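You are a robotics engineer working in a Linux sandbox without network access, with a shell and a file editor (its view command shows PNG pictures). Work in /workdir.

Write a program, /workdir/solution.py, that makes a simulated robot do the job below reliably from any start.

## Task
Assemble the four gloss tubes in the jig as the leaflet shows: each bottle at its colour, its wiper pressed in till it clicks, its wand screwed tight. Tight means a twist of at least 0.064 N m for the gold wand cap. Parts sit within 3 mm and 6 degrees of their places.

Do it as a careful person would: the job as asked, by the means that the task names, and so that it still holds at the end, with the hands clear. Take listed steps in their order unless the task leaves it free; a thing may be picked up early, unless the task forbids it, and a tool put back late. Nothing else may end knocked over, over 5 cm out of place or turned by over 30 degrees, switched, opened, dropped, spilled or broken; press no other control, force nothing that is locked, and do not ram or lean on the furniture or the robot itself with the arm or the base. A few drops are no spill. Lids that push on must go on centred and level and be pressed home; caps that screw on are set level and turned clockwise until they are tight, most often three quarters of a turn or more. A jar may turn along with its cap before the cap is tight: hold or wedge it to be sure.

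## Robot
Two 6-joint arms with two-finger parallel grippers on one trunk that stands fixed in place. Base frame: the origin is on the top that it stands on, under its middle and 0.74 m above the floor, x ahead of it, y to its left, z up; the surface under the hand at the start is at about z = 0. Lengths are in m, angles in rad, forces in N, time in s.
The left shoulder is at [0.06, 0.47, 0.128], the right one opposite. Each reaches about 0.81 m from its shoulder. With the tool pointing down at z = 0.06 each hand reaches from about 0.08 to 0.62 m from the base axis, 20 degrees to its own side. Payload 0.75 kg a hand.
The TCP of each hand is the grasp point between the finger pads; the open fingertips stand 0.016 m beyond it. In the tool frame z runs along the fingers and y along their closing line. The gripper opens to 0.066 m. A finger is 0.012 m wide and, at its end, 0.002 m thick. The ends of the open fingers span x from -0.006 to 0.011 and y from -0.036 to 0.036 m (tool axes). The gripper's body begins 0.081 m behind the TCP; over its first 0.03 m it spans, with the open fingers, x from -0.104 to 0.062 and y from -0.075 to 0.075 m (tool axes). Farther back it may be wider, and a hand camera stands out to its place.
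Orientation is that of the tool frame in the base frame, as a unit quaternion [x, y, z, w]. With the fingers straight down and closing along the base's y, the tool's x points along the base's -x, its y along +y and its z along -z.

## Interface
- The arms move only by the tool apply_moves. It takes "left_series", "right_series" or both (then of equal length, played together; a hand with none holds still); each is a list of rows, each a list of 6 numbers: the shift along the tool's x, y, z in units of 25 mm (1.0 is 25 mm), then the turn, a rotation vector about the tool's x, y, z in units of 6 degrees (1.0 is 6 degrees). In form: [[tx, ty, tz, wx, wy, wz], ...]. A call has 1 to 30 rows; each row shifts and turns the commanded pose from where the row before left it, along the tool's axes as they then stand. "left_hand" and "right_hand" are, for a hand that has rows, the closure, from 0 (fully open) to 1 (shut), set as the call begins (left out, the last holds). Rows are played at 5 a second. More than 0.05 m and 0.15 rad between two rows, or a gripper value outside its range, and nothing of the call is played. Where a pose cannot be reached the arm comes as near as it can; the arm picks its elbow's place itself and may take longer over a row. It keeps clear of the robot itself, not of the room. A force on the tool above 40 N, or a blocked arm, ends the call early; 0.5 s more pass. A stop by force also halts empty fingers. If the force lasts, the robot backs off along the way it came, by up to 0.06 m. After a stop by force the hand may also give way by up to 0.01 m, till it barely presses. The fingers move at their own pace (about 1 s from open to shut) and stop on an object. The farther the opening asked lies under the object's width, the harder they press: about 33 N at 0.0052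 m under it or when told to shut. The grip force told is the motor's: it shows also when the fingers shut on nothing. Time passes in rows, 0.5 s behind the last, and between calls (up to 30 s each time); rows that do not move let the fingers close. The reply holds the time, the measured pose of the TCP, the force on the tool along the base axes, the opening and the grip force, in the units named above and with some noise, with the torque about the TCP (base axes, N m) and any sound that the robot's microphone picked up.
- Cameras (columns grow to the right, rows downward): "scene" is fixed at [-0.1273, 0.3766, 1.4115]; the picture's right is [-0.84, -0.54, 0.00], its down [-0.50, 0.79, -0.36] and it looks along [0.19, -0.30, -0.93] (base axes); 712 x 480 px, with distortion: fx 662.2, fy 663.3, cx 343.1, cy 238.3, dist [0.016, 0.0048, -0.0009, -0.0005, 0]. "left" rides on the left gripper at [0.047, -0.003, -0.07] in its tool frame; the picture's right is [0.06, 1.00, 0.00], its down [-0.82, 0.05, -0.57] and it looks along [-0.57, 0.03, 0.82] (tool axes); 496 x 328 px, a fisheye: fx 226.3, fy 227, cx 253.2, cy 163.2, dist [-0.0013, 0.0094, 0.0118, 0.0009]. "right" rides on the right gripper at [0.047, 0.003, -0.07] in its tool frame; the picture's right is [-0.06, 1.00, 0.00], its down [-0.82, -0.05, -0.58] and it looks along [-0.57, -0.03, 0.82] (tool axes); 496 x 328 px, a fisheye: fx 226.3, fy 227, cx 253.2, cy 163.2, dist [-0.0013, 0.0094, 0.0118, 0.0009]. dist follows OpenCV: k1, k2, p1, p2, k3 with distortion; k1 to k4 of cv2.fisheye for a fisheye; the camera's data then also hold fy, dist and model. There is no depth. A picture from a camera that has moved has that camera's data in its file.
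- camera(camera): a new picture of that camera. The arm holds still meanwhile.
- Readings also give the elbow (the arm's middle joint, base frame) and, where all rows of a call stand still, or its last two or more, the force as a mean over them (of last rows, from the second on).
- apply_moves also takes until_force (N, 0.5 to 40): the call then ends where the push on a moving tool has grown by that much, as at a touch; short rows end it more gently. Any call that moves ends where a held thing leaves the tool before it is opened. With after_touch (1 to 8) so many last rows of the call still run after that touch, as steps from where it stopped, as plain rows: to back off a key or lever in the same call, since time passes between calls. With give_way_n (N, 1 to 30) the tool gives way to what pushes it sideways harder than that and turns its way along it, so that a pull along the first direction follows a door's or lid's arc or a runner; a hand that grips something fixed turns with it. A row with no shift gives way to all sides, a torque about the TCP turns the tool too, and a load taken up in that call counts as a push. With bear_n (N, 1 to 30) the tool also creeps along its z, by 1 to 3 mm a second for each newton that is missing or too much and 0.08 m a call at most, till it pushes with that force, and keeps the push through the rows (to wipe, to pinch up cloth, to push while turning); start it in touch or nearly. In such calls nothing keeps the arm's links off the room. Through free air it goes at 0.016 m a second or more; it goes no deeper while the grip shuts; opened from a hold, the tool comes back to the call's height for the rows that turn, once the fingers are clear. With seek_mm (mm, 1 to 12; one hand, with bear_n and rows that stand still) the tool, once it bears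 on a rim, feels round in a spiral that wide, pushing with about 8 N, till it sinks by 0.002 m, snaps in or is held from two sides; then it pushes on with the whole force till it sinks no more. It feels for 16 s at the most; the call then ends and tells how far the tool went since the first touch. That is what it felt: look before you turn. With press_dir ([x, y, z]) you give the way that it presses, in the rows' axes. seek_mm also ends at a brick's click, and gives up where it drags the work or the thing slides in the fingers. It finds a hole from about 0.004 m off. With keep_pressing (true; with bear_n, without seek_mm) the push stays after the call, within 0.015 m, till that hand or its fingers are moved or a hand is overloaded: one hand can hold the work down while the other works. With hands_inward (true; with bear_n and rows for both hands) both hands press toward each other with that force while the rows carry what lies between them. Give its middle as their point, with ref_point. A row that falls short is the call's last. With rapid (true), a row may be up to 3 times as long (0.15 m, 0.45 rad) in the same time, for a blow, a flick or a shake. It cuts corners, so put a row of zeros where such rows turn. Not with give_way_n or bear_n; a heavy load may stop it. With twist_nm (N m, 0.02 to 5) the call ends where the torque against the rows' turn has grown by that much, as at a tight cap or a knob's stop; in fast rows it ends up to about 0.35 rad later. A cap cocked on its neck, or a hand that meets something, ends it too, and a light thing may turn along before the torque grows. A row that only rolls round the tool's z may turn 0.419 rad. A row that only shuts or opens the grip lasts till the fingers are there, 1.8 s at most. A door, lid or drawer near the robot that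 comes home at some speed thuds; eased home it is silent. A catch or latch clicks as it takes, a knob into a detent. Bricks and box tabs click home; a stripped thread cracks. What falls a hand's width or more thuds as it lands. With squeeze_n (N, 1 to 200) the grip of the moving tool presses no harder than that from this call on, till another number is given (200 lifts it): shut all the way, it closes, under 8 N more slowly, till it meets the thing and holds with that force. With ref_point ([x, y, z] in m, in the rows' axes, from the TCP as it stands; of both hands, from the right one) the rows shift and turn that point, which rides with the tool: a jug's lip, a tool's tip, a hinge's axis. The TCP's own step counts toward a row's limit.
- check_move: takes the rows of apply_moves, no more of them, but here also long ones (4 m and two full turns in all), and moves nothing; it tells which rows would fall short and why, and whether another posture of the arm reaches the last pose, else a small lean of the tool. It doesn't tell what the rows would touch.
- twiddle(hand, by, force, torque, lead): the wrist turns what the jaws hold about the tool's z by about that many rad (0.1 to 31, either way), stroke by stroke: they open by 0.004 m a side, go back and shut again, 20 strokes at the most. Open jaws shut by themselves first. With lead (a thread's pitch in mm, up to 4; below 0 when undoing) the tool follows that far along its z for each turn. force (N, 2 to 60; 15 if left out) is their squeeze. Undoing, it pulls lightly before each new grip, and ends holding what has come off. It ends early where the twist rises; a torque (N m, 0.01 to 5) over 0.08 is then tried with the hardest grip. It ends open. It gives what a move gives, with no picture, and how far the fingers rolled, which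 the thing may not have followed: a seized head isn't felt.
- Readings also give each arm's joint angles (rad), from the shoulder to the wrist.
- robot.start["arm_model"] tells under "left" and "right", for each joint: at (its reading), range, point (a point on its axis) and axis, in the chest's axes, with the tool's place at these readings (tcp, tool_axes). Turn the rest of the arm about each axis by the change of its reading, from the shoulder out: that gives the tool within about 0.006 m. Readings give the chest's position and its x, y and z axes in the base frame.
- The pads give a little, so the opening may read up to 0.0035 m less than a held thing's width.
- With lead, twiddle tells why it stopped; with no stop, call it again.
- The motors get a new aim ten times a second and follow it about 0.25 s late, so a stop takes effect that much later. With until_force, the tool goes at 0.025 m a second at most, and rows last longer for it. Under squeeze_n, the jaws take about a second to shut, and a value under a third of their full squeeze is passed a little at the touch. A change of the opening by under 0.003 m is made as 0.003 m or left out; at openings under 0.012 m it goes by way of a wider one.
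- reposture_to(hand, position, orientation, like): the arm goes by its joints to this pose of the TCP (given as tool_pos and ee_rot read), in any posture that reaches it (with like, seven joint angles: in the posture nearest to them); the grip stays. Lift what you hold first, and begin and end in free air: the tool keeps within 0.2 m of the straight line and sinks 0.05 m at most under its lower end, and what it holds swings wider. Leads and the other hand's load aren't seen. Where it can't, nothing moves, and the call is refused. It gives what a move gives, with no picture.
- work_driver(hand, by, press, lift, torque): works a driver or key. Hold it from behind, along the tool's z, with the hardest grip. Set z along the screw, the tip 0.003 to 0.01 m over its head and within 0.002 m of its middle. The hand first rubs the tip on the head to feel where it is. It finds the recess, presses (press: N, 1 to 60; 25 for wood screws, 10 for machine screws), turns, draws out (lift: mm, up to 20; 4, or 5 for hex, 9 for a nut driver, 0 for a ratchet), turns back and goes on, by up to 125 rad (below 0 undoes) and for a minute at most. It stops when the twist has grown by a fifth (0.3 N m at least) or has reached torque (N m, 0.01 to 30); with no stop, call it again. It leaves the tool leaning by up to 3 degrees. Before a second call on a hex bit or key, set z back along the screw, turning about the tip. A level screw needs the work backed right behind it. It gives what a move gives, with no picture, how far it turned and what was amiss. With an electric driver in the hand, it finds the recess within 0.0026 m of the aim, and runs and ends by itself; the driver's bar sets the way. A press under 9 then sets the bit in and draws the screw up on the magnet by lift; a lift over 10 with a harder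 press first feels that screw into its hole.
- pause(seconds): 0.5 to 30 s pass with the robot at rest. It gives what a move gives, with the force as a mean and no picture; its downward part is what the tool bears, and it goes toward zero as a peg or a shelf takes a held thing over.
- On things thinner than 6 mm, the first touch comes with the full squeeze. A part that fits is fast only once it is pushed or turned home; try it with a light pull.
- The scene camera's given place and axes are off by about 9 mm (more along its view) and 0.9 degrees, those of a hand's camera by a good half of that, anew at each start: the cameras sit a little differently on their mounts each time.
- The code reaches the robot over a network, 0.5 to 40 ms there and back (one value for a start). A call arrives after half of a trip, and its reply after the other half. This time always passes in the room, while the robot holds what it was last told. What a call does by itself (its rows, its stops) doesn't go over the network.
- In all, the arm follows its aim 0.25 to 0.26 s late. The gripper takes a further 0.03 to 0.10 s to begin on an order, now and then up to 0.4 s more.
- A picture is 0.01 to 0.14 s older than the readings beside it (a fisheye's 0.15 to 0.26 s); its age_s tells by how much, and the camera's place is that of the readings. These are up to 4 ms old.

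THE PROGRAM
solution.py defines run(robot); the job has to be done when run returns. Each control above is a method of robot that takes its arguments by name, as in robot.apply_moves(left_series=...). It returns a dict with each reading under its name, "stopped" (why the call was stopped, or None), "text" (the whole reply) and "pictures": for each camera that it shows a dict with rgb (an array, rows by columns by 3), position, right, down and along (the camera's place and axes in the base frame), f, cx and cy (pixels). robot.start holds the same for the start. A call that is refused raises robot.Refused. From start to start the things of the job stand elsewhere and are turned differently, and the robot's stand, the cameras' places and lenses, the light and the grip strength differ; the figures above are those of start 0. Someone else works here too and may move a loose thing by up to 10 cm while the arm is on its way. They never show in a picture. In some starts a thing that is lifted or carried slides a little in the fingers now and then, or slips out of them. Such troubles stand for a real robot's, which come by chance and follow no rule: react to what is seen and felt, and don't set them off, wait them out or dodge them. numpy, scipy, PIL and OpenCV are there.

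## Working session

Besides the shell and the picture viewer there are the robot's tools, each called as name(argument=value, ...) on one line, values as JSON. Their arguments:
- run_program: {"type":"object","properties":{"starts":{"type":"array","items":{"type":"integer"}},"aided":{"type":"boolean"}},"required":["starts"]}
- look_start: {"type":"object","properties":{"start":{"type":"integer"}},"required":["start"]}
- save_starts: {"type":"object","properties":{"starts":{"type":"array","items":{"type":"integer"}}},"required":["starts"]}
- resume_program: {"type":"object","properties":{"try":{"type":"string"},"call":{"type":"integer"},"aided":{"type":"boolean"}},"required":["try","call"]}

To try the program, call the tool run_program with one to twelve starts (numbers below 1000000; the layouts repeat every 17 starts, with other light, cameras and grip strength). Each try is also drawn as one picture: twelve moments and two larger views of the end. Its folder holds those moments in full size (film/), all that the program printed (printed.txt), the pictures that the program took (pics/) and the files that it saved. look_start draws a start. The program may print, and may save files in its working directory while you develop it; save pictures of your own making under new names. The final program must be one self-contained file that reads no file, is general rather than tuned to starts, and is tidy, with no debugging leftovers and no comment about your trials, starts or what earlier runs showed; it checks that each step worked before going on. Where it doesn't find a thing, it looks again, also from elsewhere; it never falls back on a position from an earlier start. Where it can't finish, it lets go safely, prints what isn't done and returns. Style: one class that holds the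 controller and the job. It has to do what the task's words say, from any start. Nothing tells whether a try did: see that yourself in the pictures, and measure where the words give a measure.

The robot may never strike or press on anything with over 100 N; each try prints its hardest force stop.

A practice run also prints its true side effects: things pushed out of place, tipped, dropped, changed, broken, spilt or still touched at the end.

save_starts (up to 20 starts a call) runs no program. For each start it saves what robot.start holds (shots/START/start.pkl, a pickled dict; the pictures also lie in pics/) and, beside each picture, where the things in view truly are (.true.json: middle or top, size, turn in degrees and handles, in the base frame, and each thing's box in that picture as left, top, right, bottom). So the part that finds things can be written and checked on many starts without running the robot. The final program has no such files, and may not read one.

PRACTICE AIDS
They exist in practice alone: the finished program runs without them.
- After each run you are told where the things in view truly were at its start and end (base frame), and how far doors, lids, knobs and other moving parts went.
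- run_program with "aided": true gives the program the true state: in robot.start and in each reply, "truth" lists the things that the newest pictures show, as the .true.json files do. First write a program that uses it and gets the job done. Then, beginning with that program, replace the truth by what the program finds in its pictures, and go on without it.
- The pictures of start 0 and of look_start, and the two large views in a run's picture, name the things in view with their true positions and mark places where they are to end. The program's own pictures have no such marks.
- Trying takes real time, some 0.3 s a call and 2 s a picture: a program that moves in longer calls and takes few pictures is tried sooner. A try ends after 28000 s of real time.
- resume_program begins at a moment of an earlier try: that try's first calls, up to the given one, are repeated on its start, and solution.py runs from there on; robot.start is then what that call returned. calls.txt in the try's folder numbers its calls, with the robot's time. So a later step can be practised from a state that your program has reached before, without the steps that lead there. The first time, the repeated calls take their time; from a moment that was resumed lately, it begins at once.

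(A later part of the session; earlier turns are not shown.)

```bash
cd /workdir && cat src/00_head.py src/10_geom.py src/20_world.py
```

```text
"""Assembles four lip-gloss tubes in a jig: bottles, then wipers, then wands.

Lengths are in metres and angles in radians. A pose is a 4 x 4 matrix in the base frame.
A part's z axis points the way that is up in the finished tube.
"""
import collections
import contextlib
import itertools
import re
from types import SimpleNamespace as Record

import cv2
import numpy as np
from numpy.linalg import inv, norm
from scipy.ndimage import gaussian_filter, maximum_filter
from scipy.optimize import least_squares
from scipy.spatial.transform import Rotation

MM = 0.001
DEG = np.pi / 180
MM_DEG = np.array([MM] * 3 + [DEG] * 3)  # units of a shift and a turn
UP = np.array([0.0, 0.0, 1.0])
X, Y, Z = 0, 1, 2


# ---------------------------------------------------------------- geometry (all of it takes batches)

def unit(v):
    return v / (norm(v, axis=-1, keepdims=True) + 1e-12)


def turn(axis, angle):
    """Rotation about a coordinate axis."""
    angle = np.asarray(angle, float)
    i, j = (axis + 1) % 3, (axis + 2) % 3
    R = np.zeros(angle.shape + (3, 3))
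    R[..., axis, axis] = 1
    R[..., i, i] = R[..., j, j] = np.cos(angle)
    R[..., j, i], R[..., i, j] = np.sin(angle), -np.sin(angle)
    return R


def rot(vector):
    return Rotation.from_rotvec(vector).as_matrix()


def rotvec(R):
    return Rotation.from_matrix(R).as_rotvec()


def pose(position=(0, 0, 0), R=np.eye(3)):
    position = np.asarray(position, float)
    T = np.zeros(np.broadcast_shapes(position.shape[:-1], R.shape[:-2]) + (4, 4))
    T[..., :3, :3], T[..., :3, 3], T[..., 3, 3] = R, position, 1
    return T


def place(T, points):
    """Points given in the frame T, in the frame that T is given in."""
    return np.asarray(points, float) @ np.swapaxes(T[..., :3, :3], -1, -2) + T[..., None, :3, 3]


def spot(T, point):
    return place(T, [point])[..., 0, :]


def raised(T, height):
    return pose(T[..., :3, 3] + np.multiply.outer(height, UP), T[..., :3, :3])


def levelled(T):
    """A pose as it would be flat on the mat."""
    return pose(T[:3, 3] * [1, 1, 0], turn(Z, np.arctan2(T[1, 0], T[0, 0])))


def between(A, B, step=10 * MM):
    """Poses on the straight way from A (left out) to B."""
    shift, twist = B[:3, 3] - A[:3, 3], rotvec(A[:3, :3].T @ B[:3, :3])
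    count = int(max(norm(shift) / step, norm(twist) / 0.1)) + 1
    share = np.arange(1, count + 1)[:, None] / count
    return pose(A[:3, 3] + share * shift, A[:3, :3] @ rot(share * twist))


def grid(*axes):
    return np.array(list(itertools.product(*axes)), float)


def yaws(step, end=360, begin=0):
    return pose(R=turn(Z, np.arange(begin, end, step) * DEG))


def leeway(*amounts):
    """Three shifts in mm and three turns in degrees."""
    return np.array(amounts) * MM_DEG


def root(matrix):
    values, vectors = np.linalg.eigh(matrix)
    return (vectors * np.sqrt(np.maximum(values, 0))).T


# ---------------------------------------------------------------- the arms

SIDE = {"left": 1, "right": -1}
OTHER = {"left": "right", "right": "left"}
SHOULDER = {hand: np.array([0.06, 0.47 * side, 0.128]) for hand, side in SIDE.items()}
UPPER_ARM, FOREARM, HAND, ELBOW_BEND = np.hypot(0.3, 0.06), 0.3, 0.2, np.arctan2(0.06, 0.3)
FLANGE_TO_TOOL = turn(Y, np.pi / 2)
TOOL_DOWN = turn(Y, np.pi)
JOINT_LOW = np.array([-2.8, -1.6, 0.5, -2.85, 0.35, -2.97])  # off the stops and the singular postures
JOINT_HIGH = np.array([2.8, 1.1, 2.85, 2.85, 2.08, 2.97])
FULL_OPENING = 66 * MM
PAD = np.array([3.5, 0, 16]) * MM  # the middle of the fingertips' ends, in the tool frame
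CAMERA_MOUNT = {"left": pose([0.0475, -0.0029, -0.0703], rot([-0.48971, -0.46059, 1.45974])),
                "right": pose([0.0475, 0.0029, -0.0703], rot([-0.46884, -0.4975, 1.57463]))}
# A finger's cross sections in mm: z, the range of x, the range of y beyond half the opening.
FINGER = np.array([[16, -1.5, 8.4, 0, 2], [9, -4, 10, 0.7, 5], [0, -7.5, 11.5, 1.6, 8.6], [-12, -12, 14, 2.8, 13.7],
                   [-26, -17, 19, 4.2, 19.5], [-42, -23, 24, 5.8, 26], [-62, -25, 25, 3, 32]])
# The rest of the hand as balls in mm: x, y, z, radius.
HAND_BALLS = np.array([[0, y, -90, 27] for y in (-52, -26, 0, 26, 52)]
                      + [[50, 0, -78, 17], [35, 0, -102, 24], [-45, 0, -110, 26], [0, 0, -128, 42],
                         [0, 0, -165, 40], [0, 0, -200, 40], [-80, 0, -102, 32]]) * MM


def skeleton(hand, q):
    """Tool pose, elbow and wrist at the joint angles q."""
    side, q = -SIDE[hand], np.asarray(q, float)
    waist = turn(Z, side * q[..., 0])
    forearm = waist @ turn(Y, q[..., 1] + q[..., 2] - np.pi / 2)
    elbow = SHOULDER[hand] + UPPER_ARM * (waist @ turn(Y, q[..., 1] + ELBOW_BEND - np.pi / 2))[..., 0]
    wrist = elbow + FOREARM * forearm[..., 0]
    R = forearm @ turn(X, side * q[..., 3]) @ turn(Y, q[..., 4]) @ turn(X, side * q[..., 5]) @ FLANGE_TO_TOOL
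    return pose(wrist + HAND * R[..., 2], R), elbow, wrist


def forward(hand, q):
    return skeleton(hand, q)[0]


def inverse(hand, T):
    """Joint angles for a tool pose; out of reach they show a straight elbow."""
    side = -SIDE[hand]
    x, y, z = np.moveaxis(T[..., :3, 3] - HAND * T[..., :3, 2] - SHOULDER[hand], -1, 0)
    cosine = (x * x + y * y + z * z - UPPER_ARM ** 2 - FOREARM ** 2) / (2 * UPPER_ARM * FOREARM)
    bend, waist = np.arccos(np.clip(cosine, -1, 1)), np.arctan2(y, x)
    shoulder = (np.pi / 2 - ELBOW_BEND - np.arctan2(z, np.hypot(x, y))
                - np.arctan2(FOREARM * np.sin(bend), UPPER_ARM + FOREARM * np.cos(bend)))
    elbow = bend + ELBOW_BEND
    forearm = turn(Z, waist) @ turn(Y, shoulder + elbow - np.pi / 2)
    W = np.swapaxes(forearm, -1, -2) @ T[..., :3, :3] @ FLANGE_TO_TOOL.T
    return np.stack([side * waist, shoulder, elbow, side * np.arctan2(W[..., 1, 0], -W[..., 2, 0]),
                     np.arccos(np.clip(W[..., 0, 0], -1, 1)), side * np.arctan2(W[..., 0, 1], W[..., 0, 2])], -1)


def joint_room(q):
    return np.minimum(q - JOINT_LOW, JOINT_HIGH - q).min(-1)


def finger_corners(opening):
    """The corners of both fingers' cross sections in the tool frame, by finger and section."""
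    one = np.array([grid(s[1:3], s[3:5], s[:1]) for s in FINGER]) * MM + [0, opening / 2, 0]
    return np.array([one * [1, -1, 1], one])


def finger_points(opening):
    """Points all over both fingers."""
    corners = finger_corners(opening)
    rings = np.concatenate([corners, (corners[:, :, :2] + corners[:, :, 2:]) / 2], 2)
    return np.concatenate([rings, (rings[:, 1:] + rings[:, :-1]) / 2], 1).reshape(-1, 3)


def arm_balls(hand, q, balls):
    """Centres and radii of balls that cover the hand and the arm, after those given in the tool frame."""
    T, elbow, wrist = skeleton(hand, q)
    balls = np.vstack([balls, HAND_BALLS])
    links = [elbow + share * (wrist - elbow) for share in np.linspace(0, 0.85, 7)]
    links += [elbow + share * (SHOULDER[hand] - elbow) for share in (0.15, 0.3, 0.45)]
    centres = np.concatenate([place(T, balls[:, :3]), np.stack(links, -2)], -2)
    return centres, np.r_[balls[:, 3], np.full(len(links), 35 * MM)]


def self_clearance(hand, q):
    """Room between the forearm and the block that stands out from the back of the hand."""
    T, elbow, wrist = skeleton(hand, q)
    block, along = spot(T, HAND_BALLS[-1, :3]) - wrist, unit(elbow - wrist)
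    nearest = along * np.maximum(np.sum(block * along, -1, keepdims=True), 0)
    return norm(block - nearest, axis=-1) - 55 * MM


def shoulder_load(hand, q):
    """Rough gravity torque on the shoulder, which its friction grows with."""
    T, elbow, wrist = skeleton(hand, q)
    reach = norm((np.array([wrist, spot(T, [0, 0, -0.1])]) - SHOULDER[hand])[:, :2], axis=1)
    return 2.3 * np.sin(q[1] + ELBOW_BEND) + reach @ [4.6, 7.1]


PARKED = {hand: inverse(hand, pose([0.27, 0.36 * side, 0.24], turn(Z, -0.5 * side) @ TOOL_DOWN))
          for hand, side in SIDE.items()}


# ---------------------------------------------------------------- the things (sizes in mm)

def solid(lower, upper, cue=None, spacing=2.0):
    """A convex piece between two rings of corners, whose outline shows in pictures as a step in one cue.

    Its `edges` are points, each with the direction of its edge and the normals of the two faces that meet there.
    """
    lower, upper = corners = np.array([lower, upper], float) * MM
    low, high = corners.min((0, 1)), corners.max((0, 1))
    after, top = np.roll(lower, -1, 0), np.tile(UP, (len(lower), 1))
    sides = unit(np.cross(after - lower, upper - lower))
    edges = []
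    for rows in ((lower, after, sides, -top), (upper, np.roll(upper, -1, 0), sides, top),
                 (lower, upper, sides, np.roll(sides, 1, 0))):
        for a, b, one, two in zip(*rows):
            count = round(norm(b - a) / MM / spacing + 0.3) if cue else 0
            edges += [(a + (b - a) * (i + 0.5) / count, unit(b - a), one, two) for i in range(count)]
    normals = np.vstack([sides, -top[0], top[0]])
    return Record(cue=cue, edges=np.reshape(edges, (-1, 4, 3)), normals=normals, round=len(lower) > 4,
                  levels=np.sum(normals * np.vstack([lower, lower[0], upper[0]]), 1),
                  middle=(low + high) / 2, half=(high - low) / 2)


def oblong(x, y, z):
    return [(x[0], y[0], z), (x[1], y[0], z), (x[1], y[1], z), (x[0], y[1], z)]


def block(x, y, z, cue=None, **options):
    return solid(oblong(x, y, z[0]), oblong(x, y, z[1]), cue, **options)


def drum(radius, z, cue=None, lower_radius=None):
    ring = 1.004 * turn(Z, np.arange(24) * 15 * DEG)[:, :, 0]
    return solid(ring * (lower_radius or radius) + z[0] * UP, ring * radius + z[1] * UP, cue)


def moved(pieces, shift):
    return [Record(cue=piece.cue, edges=piece.edges + np.outer([1, 0, 0, 0], shift), normals=piece.normals,
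                   round=piece.round, levels=piece.levels + piece.normals @ shift, middle=piece.middle + shift,
                   half=piece.half)
            for piece in pieces]


def distance(points, pieces, T):
    """How far points are from a thing."""
    local, gaps = (points - T[:3, 3]) @ T[:3, :3], []
    for piece in pieces:
        if piece.round:
            x, y, z = np.moveaxis(local - piece.middle, -1, 0)
            outside = np.stack([np.hypot(x, y), np.abs(z)], -1) - piece.half[1:]
        else:
            outside = local @ piece.normals.T - piece.levels
        gaps.append(norm(np.maximum(outside, 0), axis=-1) + np.minimum(outside.max(-1), 0))
    return np.min(gaps, 0)


def balls_around(pieces, T):
    """Balls (centre, radius) that cover a slender thing."""
    balls = np.array([[*(piece.middle + share * piece.half * UP), norm(piece.half[:1 if piece.round else 2])]
                      for piece in pieces for share in (-1, 0, 1)])
    return np.c_[place(T, balls[:, :3]), balls[:, 3]]


COLOURS = ("purple", "orange", "red", "pink")
POCKET_Y = dict(zip(COLOURS, (-87, -29, 29, 87)))
POCKETS = {colour: np.array([8, y, 10]) * MM for colour, y in POCKET_Y.items()}  # their floors, in the jig's frame
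TENT = oblong((-94, 96), (-210, 210), 0), oblong((42, 48), (-210, 210), 265)
SHAPES = {
    "jig": [block((-33, 33), (-120, 120), (0, 34)),
            block((-33, 33), (-120, 120), (33.9, 34), "bright", spacing=5)]
    + [block((-28.2, -13.5), (y - 16.5, y + 16.5), (33.9, 34), colour, spacing=7) for colour, y in POCKET_Y.items()],
    "rack": [block((-57.5, 57.5), (-105, 105), (0, 8), "solid", spacing=10),
             block((27.5, 57.5), (-105, 105), (0, 68), "solid", spacing=10),
             block((27.5, 57.5), (-105, 105), (67.9, 68), "bright", spacing=10)],
    "board": [block((-60, 60), (-60, 60), (0, 16), "solid", spacing=8),
              block((-60, 60), (-60, 60), (15.9, 16), "bright", spacing=8)],
    "leaflet": [solid(*TENT, "solid", spacing=16)],
    "wiper": [drum(6, (0, 11.3), "white"), drum(7.9, (11.3, 12.5), "white"), drum(5.25, (12.4, 12.5), "dark"),
              drum(3, (0, 0.1), "dark")],
    "wand": [drum(11, (0, 31), "gold"), drum(2.75, (-50, 0), "bright"), drum(2.75, (-56, -50), "bright", 1)],
    **{colour: [block((-11.8, 11.8), (-11.8, 11.8), (0, 62), colour, spacing=3), drum(7.9, (62, 73), colour),
                drum(6.15, (72.9, 73), "dark")] for colour in COLOURS}}
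# What a search from afar goes by; of the leaflet only the front edge stands out against the mat.
TEMPLATES = {**SHAPES, "leaflet": [solid(*TENT), block((-94, -30), (-213, 213), (0, 0.1), "solid", spacing=16)],
             "wiper": [drum(6, (0, 11.3), "solid"), drum(7.9, (11.3, 12.5), "bright"), *SHAPES["wiper"][2:]]}
NAMES = {**{kind: kind for kind in SHAPES}, **{colour: colour + " bottle" for colour in COLOURS}}
FURNITURE = ("jig", "rack", "board", "leaflet")
LEVELS = {"rack": (8, 68), "board": (6, 16), "jig": (34,)}  # the heights at which things may rest on them
ARM_FOOT = [block((-105, 90), (-100, 100), (0, 25)), block((-65, 65), (-65, 65), (0, 110))]
MAST = block((-250, 45), (-45, 45), (0, 800))
FIXTURES = [MAST, *(piece for shoulder in SHOULDER.values() for piece in moved(ARM_FOOT, shoulder * [1, 1, 0]))]
KEEP_OUT = [moved([drum(95, (-55, 65))], shoulder)[0] for shoulder in SHOULDER.values()]  # the robot stops a hand here
AREA = np.array([[-0.1, -0.58], [0.66, 0.58]])  # the corners of the part of the mat that the arms work over


def wall(x):
    return block((x, x + 300), (-900, 900), (0, 900))


UNSEEN = [block((-300, 800), (-700, 700), (0, 105)), block((400, 800), (-250, 350), (0, 200)),
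          block((440, 800), (-250, 350), (0, 270)), wall(570)]  # where things may be before they have been seen


def resting(kind):
    """The ways in which a thing can rest at height 0 with its main piece over the origin, each in all its turns."""
    def stance(tilt, height, turns):
        R = turn(Y, tilt * DEG)
        return turns @ pose(height * MM * UP - R @ SHAPES[kind][0].middle * [1, 1, 0], R)

    if kind == "wiper":
        return [stance(0, 0, yaws(360)), stance(80, 5.9, yaws(20)), stance(180, 12.5, yaws(360))]
    if kind == "wand":
        return [stance(90, 11, yaws(6)), stance(0, 0, yaws(360))]
    if kind in COLOURS:
        return [stance(0, 0, yaws(15, 90)), stance(90, 12, yaws(10))]
    return [stance(0, 0, {"board": yaws(4, 90), "leaflet": yaws(3, 60, -60)}.get(kind, yaws(4)))]


def tumbled(kind):
    """Poses all round, with a part's main piece on the origin."""
    steepest, rolls = (126, (0, 45)) if kind in COLOURS else (162, [0])
    tilts, turns, rolls = grid(range(18, steepest + 1, 36), range(0, 360, 30), rolls).T * DEG
    return pose(R=turn(Z, turns) @ turn(Y, tilts) @ turn(Z, rolls)) @ pose(-SHAPES[kind][0].middle)


def middle(kind, T):
    return spot(T, SHAPES[kind][0].middle)


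def look_alikes(kind, T):
    """A pose and those that look much like it: a standing bottle's or a lying wiper's other turns."""
    turns = yaws(360)
    if kind in COLOURS and T[2, 2] > 0.7:
        turns = yaws(30, 90)
    elif kind == "wiper" and abs(T[2, 2]) < 0.4:
        turns = yaws(30)
    return pose(middle(kind, T)) @ turns @ pose(-middle(kind, T)) @ T


def supported(kind, T, stance):
    """A measured pose, put back to the height and the tilt of its stance, unless the part lies propped up."""
    if kind != "wiper" and abs(stance[2, 2]) < 0.1 and abs(T[2, 2]) > np.sin(9 * DEG):
        return T
    heading = rotvec(T[:3, :3] @ stance[:3, :3].T)[2]
    return pose(middle(kind, T) * [1, 1, 0], turn(Z, heading)) @ pose(-middle(kind, stance) * [1, 1, 0]) @ stance


def rests_on(centre, level, furniture):
    """Whether a thing with its middle here can rest at a level: borne by the mat or furniture, and not buried."""
    def gap(height):
        return min((distance(np.r_[centre[:2], height], *thing) for thing in furniture), default=np.inf)

    return gap(centre[2]) > 2 * MM and (gap(level - 2 * MM) < 5 * MM if level else gap(4 * MM) > -3 * MM)


def pad_pieces(opening):
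    """The parts of the fingers whose outline the hand's camera sees."""
    def ring(side, z, x_low, x_high, *y):
        return oblong((x_low, x_high), sorted(side * (np.array(y) + opening / 2 / MM)), z)

    sections = (((-12, -11.75, 13.95, 2.8, 13.7), (16, -1.5, 8.4, 0, 2)),
                ((-40, -22, 0, 5.6, 14), (-12, -11.75, 5, 2.8, 9)))
    return [solid(ring(side, *lower), ring(side, *upper), "dark") for lower, upper in sections for side in (1, -1)]


# ---------------------------------------------------------------- how the parts are handled

EMPTY, BOTTLE_IN, WIPER_IN, WIPER_HOME, WAND_IN, TIGHT = range(6)  # the stages of a tube
TO_DO = ("its bottle is not in the jig", "it has no wiper", "its wiper has not clicked home", "it has no wand",
         "its wand is not screwed tight")
NECK_TOP, WIPER_TOP, CAP_TOP = 73 * MM, 12.5 * MM, 31 * MM
LEAD = 3 * MM / (2 * np.pi)  # of the cap's thread, for each radian


def parts_of(colour, stage):
    """The parts of a tube at a stage, with their heights over the pocket's floor."""
    parts = [(colour, 0), ("wiper", (63 if stage == WIPER_IN else 62) * MM),
             ("wand", (69 if stage == WAND_IN else 63) * MM)]
    return parts[:(0, 1, 2, 2, 3, 3)[stage]]


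def seat_height(colour, stage):
    """How high over the pocket's floor the topmost part of a tube sits at a stage."""
    return parts_of(colour, stage)[-1][1]


def next_part(colour, stage):
    return {EMPTY: colour, BOTTLE_IN: "wiper", WIPER_HOME: "wand"}.get(stage)


def assembled(parts):
    return [piece for kind, height in parts for piece in moved(SHAPES[kind], height * UP)]


def wiper_in_neck(tilt):
    """The poses over a bottle's foot of a wiper that has caught in the neck at a tilt, in all its turns."""
    centre = (69.25 + 9 * np.sin(tilt * DEG)) * MM * UP
    return yaws(30 if tilt else 360) @ pose(centre, turn(Y, tilt * DEG)) @ pose(-WIPER_TOP / 2 * UP)


def holds(leans, heights, depth, width, openings, cost=0.0, rolls=(0,)):
    """Ways to take a part: the fingers lean against its axis, which they meet at a height and reach past by a depth."""
    point = PAD - depth * MM * UP
    return [Record(tool=pose(height * MM * UP, turn(Y, lean * DEG) @ TOOL_DOWN @ turn(Z, roll * DEG)) @ pose(-point),
                   point=point, width=width * MM, opening=opening * MM, cost=cost)
            for lean, height, opening, roll in itertools.product(leans, heights, openings, rolls)]


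# For each kind: its holds, the step of its symmetry, its squeeze, its lowest point, how far the fingers must rise to be
# clear of it, and its heights over its seat: where it enters, where it is felt on the way down, where it may be let go.
HANDLING = {
    "wiper": Record(holds=holds((0, 15, 30), [11.9], 4.8, 16, (32, 25)) + holds((50, 62), [11.9], 4, 16, (32, 25), 0.3)
                    + holds((132, 140), [4.7], 2, 12, (30, 23), 1) + holds((160, 180), [5], 2, 12, [23], 3)
                    + holds([80], [6], 3, 13.7, [23], 5, rolls=range(0, 360, 45)),
                    step=15, squeeze=15, foot=0, clear=15 * MM, entry=10 * MM,
                    way_in=np.array([5, 0]) * MM, home=7.8 * MM),
    "wand": Record(holds=holds((0, 61, 70, 84), [16], 6, 22, (38, 29)) + holds((61, 78), (9, 23), 6, 22, (36, 29), 0.5)
                   + holds((100, 118), [16], 6, 22, (36, 29), 1) + holds((90, 112), [-10], 4, 5.5, [13], 2)
                   + holds((66, 90, 114), (-21, -34), 4, 5.5, [13], 2.5),
                   step=15, squeeze=200, foot=-56 * MM, clear=28 * MM, entry=62 * MM,
                   way_in=np.array([56, 50, 36, 20, 8, -1]) * MM, home=6 * MM),
    **dict.fromkeys(COLOURS, Record(
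        holds=holds((0, -14), [55], 7, 24, (44, 34)) + holds([28], [55], 7, 24, (44, 34), 0.2)
        + holds((45, 60, 80), [51], 7, 24, (44, 34), 0.4) + holds((80, 115), [20], 7, 24, [36], 3),
        step=90, squeeze=200, foot=0, clear=35 * MM, entry=24 * MM,
        way_in=np.array([18, 12, 4, -3]) * MM, home=13 * MM))}
```

```bash
cd /workdir && cat src/50_motion.py
```

```text
# ---------------------------------------------------------------- the job

# The spots that the left hand looks down on to see its half of the mat. The right hand's mirror them.
SURVEY = np.array([(0.36, 0.44), (0.22, 0.47), (0.14, 0.37), (0, 0.36), (0.1, 0.24), (0.3, 0.29), (0.41, 0.21),
                   (0.22, 0.12)])
# The left hand's views of the jig: distance, then slant, bearing and heading in degrees. The right hand's mirror them.
JIG_VIEWS = ((0.27, 0, 0, 0), (0.2, 25, 0, 0), (0.2, 25, 180, 20), (0.23, 30, 90, -90), (0.21, 15, 180, -170),
             (0.24, 48, 60, -100), (0.24, 48, 125, -50))
LIFT = np.array([2.5, 8, 25, 55, 85]) * MM  # heights over a grasp on the way down to it
TIGHT_TWIST = 0.064  # N m
PATIENCE = 8  # setbacks after which a step is given up


def new_thing(kind, T=None, seen=False):
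    return Record(kind=kind, pieces=SHAPES[kind], pose=T, seen=seen, doubts=0)


def is_tight(twists):
    """Whether the last twists on a cap are over the mark by more than the wrist's friction could account for."""
    return any(twists[-count:].min() > TIGHT_TWIST and twists[-count:].mean() > margin * TIGHT_TWIST
               for count, margin in ((2, 2.8), (5, 1.6)))


class Setback(Exception):
    """A step did not work; the job looks again and tries anew."""


class GlossTubeJob:
    def __init__(self, robot):
        self.robot = robot
        self.reading = robot.start
        self.random = np.random.default_rng(0)
        self.arms = {hand: self.new_arm(hand) for hand in SIDE}
        # The furniture and the loose parts; the pose of one that is not `seen` is out of date.
        self.things = [new_thing(kind) for kind in (*FURNITURE, *COLOURS, *["wiper", "wand"] * len(COLOURS))]
        self.jig = self.things[0]
        self.stages = dict.fromkeys(COLOURS, EMPTY)
        self.fixtures = FIXTURES + UNSEEN
        self.clutter = np.zeros((0, 2))  # spots where something lies that is no part of the job
        self.views = []
        self.hints = []  # kinds of things, with spots to look for them
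        self.clicks = 0
        self.tries = 0  # how often the present step has failed

    # ------------------------------------------------------------ controller

    def new_arm(self, hand):
        """What is known of an arm: its calibration, its joints' friction, and the pose that it is aimed at."""
        aim, q = self.read_pose(hand), self.joints(hand)
        if aim[2, 2] < -np.cos(2 * DEG):  # an arm that is aimed straight down sags at its shoulder
            q[1] = np.pi - q[2] - q[4]
            aim = forward(hand, q)
        return Record(offset=np.zeros(6), mount=CAMERA_MOUNT[hand], balance=1, aim=aim, way=np.zeros(6),
                      bias=np.zeros(6), play=np.array([2.5, 9, 5, 2.5, 2.5, 3]) * 1e-3, held=None)

    def read_pose(self, hand):
        return pose(self.reading[hand + "_tool_pos"], Rotation.from_quat(self.reading[hand + "_ee_rot"]).as_matrix())

    def joints(self, hand):
        return inverse(hand, self.read_pose(hand))

    def opening(self, hand):
        return self.reading[hand + "_grip_width"]

    def tool(self, hand):
        """Where the tool truly is."""
        return forward(hand, self.joints(hand) + self.arms[hand].offset)

    def posture(self, hand, T):
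        """What the joints read when the tool truly is at T."""
        return inverse(hand, T) - self.arms[hand].offset

    def play(self, hand, aims, **options):
        """Sends aims as rows. Tells whether all of them were played."""
        arm = self.arms[hand]
        for first in range(0, len(aims), 30):
            chain = np.array([arm.aim, *aims[first:first + 30]])
            steps = inv(chain[:-1]) @ chain[1:]
            rows = np.c_[steps[:, :3, 3] / (25 * MM), rotvec(steps[:, :3, :3]) / (6 * DEG)]
            self.reading = self.robot.apply_moves(**{hand + "_series": rows.tolist()}, **options)
            self.clicks += len(re.findall("heard.*(snap|click)", self.reading["text"]))
            arm.aim = chain[-1]
            if self.reading["stopped"] or "out of reach" in self.reading["text"]:
                arm.aim, arm.way = self.read_pose(hand), np.zeros(6)
                return False
        return True

    def drive(self, hand, commands, **options):
        """Takes the aim through joint commands, in rows as long as they may be."""
        aims, last = [], inverse(hand, self.arms[hand].aim)
        for command in commands:
            for count in itertools.count(1):
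                chain = forward(hand, np.linspace(last, command, count + 1))
                steps = inv(chain[:-1]) @ chain[1:]
                if norm(steps[:, :3, 3], axis=1).max() < 0.045 and norm(rotvec(steps[:, :3, :3]), axis=1).max() < 0.147:
                    break
            aims.extend(chain[1:])
            last = command
        return self.play(hand, aims, **options)

    def lag(self, hand, q):
        """How far a command must lead each joint for the joint to reach q, going its present way."""
        arm = self.arms[hand]
        lead = arm.bias + arm.play * arm.way
        lead[1] += shoulder_load(hand, q) * (0.0014 * arm.way[1] - 0.0012) + 0.002
        return lead

    def follow(self, hand, postures, learn=True, **options):
        """Leads the joints through postures against their friction; free moves teach it more of that friction."""
        arm = self.arms[hand]
        begin = last = self.joints(hand)
        commands = []
        for q in postures:
            moving = np.abs(q - last) > 0.0025
            arm.way = np.where(moving, np.sign(q - last), arm.way)
            last = np.where(moving, q, last)
            commands.append(q + self.lag(hand, q))
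        done = self.drive(hand, commands, **options)
        if done and learn:
            miss = np.clip(postures[-1] - self.joints(hand), -0.01, 0.01) * (np.abs(postures[-1] - begin) > 0.005)
            arm.bias += 0.3 * miss
            arm.play = np.maximum(arm.play + 0.1 * miss * arm.way, 0.001)
        return done

    def glide(self, hand, *poses, step=15 * MM, **options):
        """Moves the tool straight from pose to pose."""
        path = np.vstack([between(A, B, step) for A, B in zip([self.tool(hand), *poses], poses)])
        postures = self.posture(hand, path)
        if joint_room(postures).min() < -0.13:
            raise Setback("a straight move is out of reach")
        return self.follow(hand, postures, **options)

    def miss(self, hand, T, point=PAD):
        """Shift of a point of the tool, and turn, that are still to go to T."""
        now = self.tool(hand)
        return np.r_[spot(T, point) - spot(now, point), rotvec(T[:3, :3] @ now[:3, :3].T)]

    def settle(self, hand, T, point=PAD, slack=(0.7 * MM, 1.2 * MM), tries=4):
        """Brings a point of the tool to its place at T, moving as few joints as will do."""
        arm = self.arms[hand]
        slack = np.array([slack[0], slack[0], slack[1], DEG, DEG, DEG])
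        for _ in range(tries):
            error = self.miss(hand, T, point) / slack
            if np.abs(error).max() < 1:
                return
            q, now = self.joints(hand), self.tool(hand)
            near = forward(hand, q + arm.offset + 1e-4 * np.eye(6))
            J = (np.c_[spot(near, point) - spot(now, point), rotvec(near[:, :3, :3] @ now[:3, :3].T)] / slack).T / 1e-4
            subsets = J * grid(*[(0, 1)] * 6)[1:, None, :]
            across = np.swapaxes(subsets, 1, 2)
            steps = (inv(across @ subsets + 400 * np.eye(6)) @ across) @ error
            doubt = np.where(np.sign(steps) == arm.way, 0.001, 0.002)
            left_over = np.sum((steps @ J.T - error) ** 2, 1) + np.sum((subsets * doubt[:, None]) ** 2, (1, 2))
            step = steps[np.argmin(left_over)]
            turning = (step != 0) & (np.sign(step) != arm.way)
            arm.way = np.where(turning, np.sign(step), arm.way)
            self.drive(hand, [np.where(turning, q + self.lag(hand, q), inverse(hand, arm.aim)) + step])

    def relax(self, hand):
        """Takes the push off the joints, so that the tool stays put while the fingers move."""
        self.arms[hand].way, q = np.zeros(6), self.joints(hand)
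        self.drive(hand, [q + self.lag(hand, q)])

    def fingers(self, hand, opening, **options):
        """Opens or shuts the fingers on the spot."""
        self.play(hand, [self.arms[hand].aim], **{hand + "_hand": 1 - opening / FULL_OPENING}, **options)

    def roll(self, hand, angle, advance=0.0):
        """Rolls the hand about the fingers' axis, clockwise as it sees it, while it advances along that axis."""
        shares = np.linspace(0, 1, int(abs(angle) / 0.4) + 2)[1:]
        return self.play(hand, self.arms[hand].aim @ pose(np.outer(shares * advance, UP), turn(Z, shares * angle)))

    def rest(self):
        self.reading = self.robot.pause(seconds=0.5)

    # ------------------------------------------------------------ planning

    def known(self, *left_out):
        """The pieces and poses of the things whose places are known."""
        return [(thing.pieces, thing.pose) for thing in self.things
                if thing.pose is not None and (thing.seen or thing.kind in FURNITURE)
                and not any(thing is other for other in left_out)]

    def covered(self, points):
        """How far the last survey shows something other than bare mat at points; NaN where it doesn't show them."""
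        return plan_of(self.views, points.astype("f4"), ["solid"])["solid"]

    def clearance(self, hand, q, opening, ignore=None, floor=0.0, underway=False):
        """How near the arm comes to anything, up to 40 mm, at each of the postures q.

        When it is under way its load counts too, and the other arm where it stands instead of where it parks.
        """
        arm, other = self.arms[hand], OTHER[hand]
        balls = np.pad(np.vstack([finger_points(width) for width in np.atleast_1d(opening)]), ((0, 0), (0, 1)))
        if underway and arm.held:
            balls = np.vstack([balls_around(arm.held.pieces, arm.held.grip), balls])
        centres, radii = arm_balls(hand, q + arm.offset, balls)
        radii[len(balls):] += 5 * MM
        gaps = np.minimum(centres[..., 2] - radii - floor, 40 * MM)
        fixtures = self.fixtures + ([] if underway else KEEP_OUT)
        for pieces, T in self.known(ignore) + [([piece], np.eye(4)) for piece in fixtures]:
            ends = np.array([piece.middle + side * piece.half for piece in pieces for side in (-1, 1)])
            away = centres - spot(T, (ends.min(0) + ends.max(0)) / 2)
            within = norm(np.ptp(ends, axis=0)) / 2 + radii + gaps.min(1, keepdims=True)
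            near = np.einsum("...i,...i", away, away) < within ** 2
            if near.any():
                gaps[near] = np.minimum(gaps[near], distance(centres[near], pieces, T) - radii[np.nonzero(near)[1]])
        others, sizes = arm_balls(other, self.joints(other) if underway else PARKED[other], [[0, 0, -0.02, 0.04]])
        body = slice(len(balls) - 1, None)
        apart = norm(centres[:, body, None] - others, axis=-1) - radii[body, None] - sizes - 25 * MM
        return np.min([gaps.min(1), apart.min((1, 2)), self_clearance(hand, q + arm.offset) + 20 * MM], 0)

    def route(self, hand, goal, opening):
        """Postures by which the arm gets to a goal posture, high over the mat and well clear of everything."""
        begin, held = self.joints(hand), self.arms[hand].held
        options = dict(opening=opening, floor=45 * MM, underway=True)
        ends = np.minimum(self.clearance(hand, np.array([begin, goal]), **options) - 2 * MM, 30 * MM)
        lift = np.array([0, -1, 0.3, 0, 0.3, 0])
        routes = [[begin, goal]]
        for amount in (0.1, 0.2, 0.35, 0.5):
            routes += [[begin, (begin + goal) / 2 + amount * lift, goal], [begin, begin + amount * lift, goal],
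                       [begin, goal + amount * lift, goal], [begin, begin + amount * lift, goal + amount * lift, goal]]
        for spread in np.linspace(0, 0.55, 400):
            amounts, shares = self.random.uniform(0, 0.5, 2), self.random.uniform(0, 1, 6)
            halfway = begin + shares * (goal - begin) + self.random.normal(0, spread, 6) + amounts.mean() * lift
            routes.append([begin, begin + amounts[0] * lift / 2, halfway, goal + amounts[1] * lift / 2, goal])
        for corners, care in zip(routes, np.linspace(1, 0.2, len(routes))):
            corners = [begin, *(np.clip(q, JOINT_LOW, JOINT_HIGH) for q in corners[1:-1]), goal]
            path = np.vstack([np.linspace(a, b, int(np.abs(b - a).max() / 0.04) + 2)
                              for a, b in zip(corners, corners[1:])])
            if held and held.kind in COLOURS:  # an open bottle stays about upright
                upright = (forward(hand, path) @ held.grip)[:, 2, 2]
                if upright.min() < min(upright[0], upright[-1]) - 0.3:
                    continue
            gone = np.abs(path[:, None] - [begin, goal]).max(-1)
            needed = np.minimum((ends + care * 0.06 * np.maximum(gone - 0.03, 0)).min(1), care * 30 * MM)
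            if np.all(self.clearance(hand, path, **options) >= needed):
                return corners[1:]
        raise Setback("no free way for the %s arm" % hand)

    def travel(self, hand, goal, opening=None):
        """Goes to a posture through free air, easing in; empty fingers may change their opening on the way."""
        options = {} if opening is None else {hand + "_hand": 1 - opening / FULL_OPENING}
        corners = [self.joints(hand)] + self.route(hand, goal, max(self.opening(hand), opening or 0))
        left = np.abs(goal - corners[-2]).max()
        easing = [goal + (corners[-2] - goal) * rest / left for rest in (0.05, 0.012) if left > 1.3 * rest]
        if not self.follow(hand, corners[1:-1] + easing + [goal], **options):
            raise Setback("the %s arm was stopped on its way" % hand)

    def park(self, hand):
        if np.abs(PARKED[hand] - self.joints(hand)).max() > 0.1:
            self.travel(hand, PARKED[hand])

    def viewpoint(self, hand, target, reach, slant=0.0, bearing=0.0, heading=None):
        """A free posture from which the camera sees a point from about this far, at this slant and bearing."""
        if heading is None:
            headings = np.arctan2(*(target - SHOULDER[hand])[1::-1]) + np.arange(-120, 121, 30) * DEG
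        else:
            headings = heading + np.arange(-30, 31, 15) * DEG
        yaw, lean_x, lean_y, scale = grid(headings, *[np.arange(-45, 46, 15) * DEG] * 2, (1, 0.8, 1.25)).T
        lean = rot(np.c_[lean_x, lean_y, 0 * yaw]) @ rot(slant * np.array([-np.sin(bearing), np.cos(bearing), 0]))
        R = lean @ turn(Z, yaw) @ turn(Y, 12 * DEG) @ TOOL_DOWN  # puts the point above the fingers in the picture
        eyes = target + lean[:, :, 2] * reach * scale[:, None]
        q = self.posture(hand, pose(eyes - R @ self.arms[hand].mount[:3, 3], R))
        cost = (4 * np.hypot(lean_x, lean_y) + 3 * np.abs(np.log(scale)) + 0.4 * np.abs(q - self.joints(hand)).max(1)
                + (0.3 if heading is None else 1.5) * np.abs(yaw - np.mean(headings)))
        order = [i for i in np.argsort(cost) if joint_room(q[i]) > 0][:200]
        if order:
            free = self.clearance(hand, q[order], FULL_OPENING, floor=60 * MM, underway=True) > 20 * MM
            if free.any():
                return q[order[np.argmax(free)]]
        return None

    def before_mat(self, hand, T):
        """A free posture near T in which the camera sees the held part against the bare mat."""
        arm, shifts = self.arms[hand], grid(*[np.arange(-0.12, 0.121, 0.03)] * 2, (0, 0.04))
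        eye, things = (T @ arm.mount)[:3, 3], [*self.known(), (self.fixtures, np.eye(4))]
        halo = np.vstack([piece.edges[::5, 0] for piece in arm.held.pieces]) * [2, 2, 1.1]
        rays = unit(place(T @ arm.held.grip, halo) - eye)
        cost = np.array([hidden(there + rays * there[2] / np.maximum(-rays[:, 2:], 0.3), there, things).mean()
                         for there in eye + shifts]) + 2 * norm(shifts, axis=1)
        q = self.posture(hand, pose(shifts) @ T)
        free = (joint_room(q) > 0) & (self.clearance(hand, q, self.opening(hand), underway=True) > 15 * MM)
        return q[np.argmin(cost + 2 * ~free)]

    def approaches(self, hand, tools, rises, opening, ignore=None, stay=0.1):
        """How awkward it is to come straight down to each of some tool poses; infinite where it can't be done."""
        q = self.posture(hand, raised(tools[:, None], rises))
        room, lean = joint_room(q).min(1), np.arccos(np.clip(-tools[:, 2, 2], -1, 1))
        change = np.abs(q[:, -1] - self.joints(hand)).max(1)
        cost = lean ** 2 + 3 * np.abs(tools[:, 2, 1]) + np.exp(-room / 0.12) + stay * change
        able = (room > 0) & (lean < 75 * DEG) & (np.ptp(q, axis=1).max(1) < 1)
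        cost[~able] = np.inf
        if able.any():
            gaps = self.clearance(hand, q[able].reshape(-1, 6), opening, ignore).reshape(-1, len(rises))
            brush = np.maximum(0.5 - gaps.min(1) / MM, 0)  # where there is no other way, a finger may brush a neighbour
            cost[able] += np.where(brush < 4.5, 2 * brush + 5 * np.exp(-gaps[:, 1:].min(1) / (4 * MM)), np.inf)
            tips = place(tools, finger_corners(np.max(opening))[:, 0].reshape(-1, 3))
            low = np.isfinite(cost) & (tips[..., 2].min(1) < 10 * MM)
            if low.any():  # keep the fingertips off whatever else lies on the mat
                cost[low] += 2 * np.nan_to_num(self.covered(tips[low])).mean(1)
        return Record(cost=cost, tools=tools, tops=q[:, -1])

    def choices(self, hand, kind, T, rises, **options):
        """For each hold of a part at T, the approaches to it from all round its axis."""
        way = HANDLING[kind]
        return [self.approaches(hand, T @ yaws(way.step) @ hold.tool, rises, (hold.opening, hold.width), **options)
                for hold in way.holds]

    def best_grasp(self, hand, kind, takes, leaves=()):
        """The hold and the approach that suit both ends of a move best; after a failure, chance has a say."""
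        grasps = []
        for hold, take, leave in itertools.zip_longest(HANDLING[kind].holds, takes, leaves):
            cost = take.cost + hold.cost + self.random.uniform(0, 0.7 * self.tries, len(take.cost))
            if leave:
                cost += np.min(leave.cost + 0.1 * np.abs(take.tops[:, None] - leave.tops).max(-1), 1)
            i = np.argmin(cost)
            grasps.append(Record(cost=cost[i], hand=hand, hold=hold, tool=take.tools[i], top=take.tops[i],
                                 leaves=leaves))
        return min(grasps, key=lambda grasp: grasp.cost)

    def sidestep(self, hand, tool, rises, opening, ignore):
        """A small shift that gives the fingers more room on their way down to a pose."""
        shifts = np.vstack([0 * UP, 7 * MM * yaws(45)[:, :3, 0]])
        q = self.posture(hand, raised((pose(shifts) @ tool)[:, None], rises))
        gaps = self.clearance(hand, q.reshape(-1, 6), opening, ignore).reshape(len(shifts), -1).min(1)
        worth = np.minimum(gaps, 8 * MM) - 0.3 * norm(shifts, axis=1) - (joint_room(q).min(1) < -0.05)
        return pose(shifts[np.argmax(worth)])

    def free_spots(self, near):
        """Some spots of bare mat with room around them, the nearest to a point first."""
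        spots = grid(np.arange(0.14, 0.43, 0.02), np.arange(-0.38, 0.39, 0.02), [0])
        disc = grid(*[np.arange(-0.048, 0.05, 0.008)] * 2, [0])
        clutter = self.covered(spots[:, None] + disc[norm(disc, axis=1) < 0.05])
        room = np.min([distance(spots, pieces, T) for pieces, T in self.known()], 0)
        room = np.minimum(room, distance(spots, FIXTURES, np.eye(4)) - 0.06)
        cost = norm(spots - near, axis=1) - 2 * np.minimum(room, 0.1) + 4 * np.nan_to_num(clutter, nan=1).mean(1)
        chosen = []
        for i in np.argsort(cost):
            if room[i] > 0.055 and all(norm(spots[i] - other) > 0.08 for other in chosen):
                chosen.append(spots[i])
        return chosen[:8]

    def resting_places(self, kind, near, stances=None):
        """Poses in which a part can be set down on the mat, to be taken again."""
        ways, places = resting(kind), []
        if stances is None:
            stances = [*ways[0][::15], *([] if kind == "wand" else ways[1][::len(ways[1]) // 3])]
        for free, stance in itertools.product(self.free_spots(near), stances):
            balls = balls_around(SHAPES[kind], stance)
            offset = free - (balls[:, :3].min(0) + balls[:, :3].max(0)) * [0.5, 0.5, 0]
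            if min((distance(balls[:, :3] + offset, *thing) - balls[:, 3]).min() for thing in self.known()) > 15 * MM:
                places.append(pose(offset) @ stance)
        return places
```

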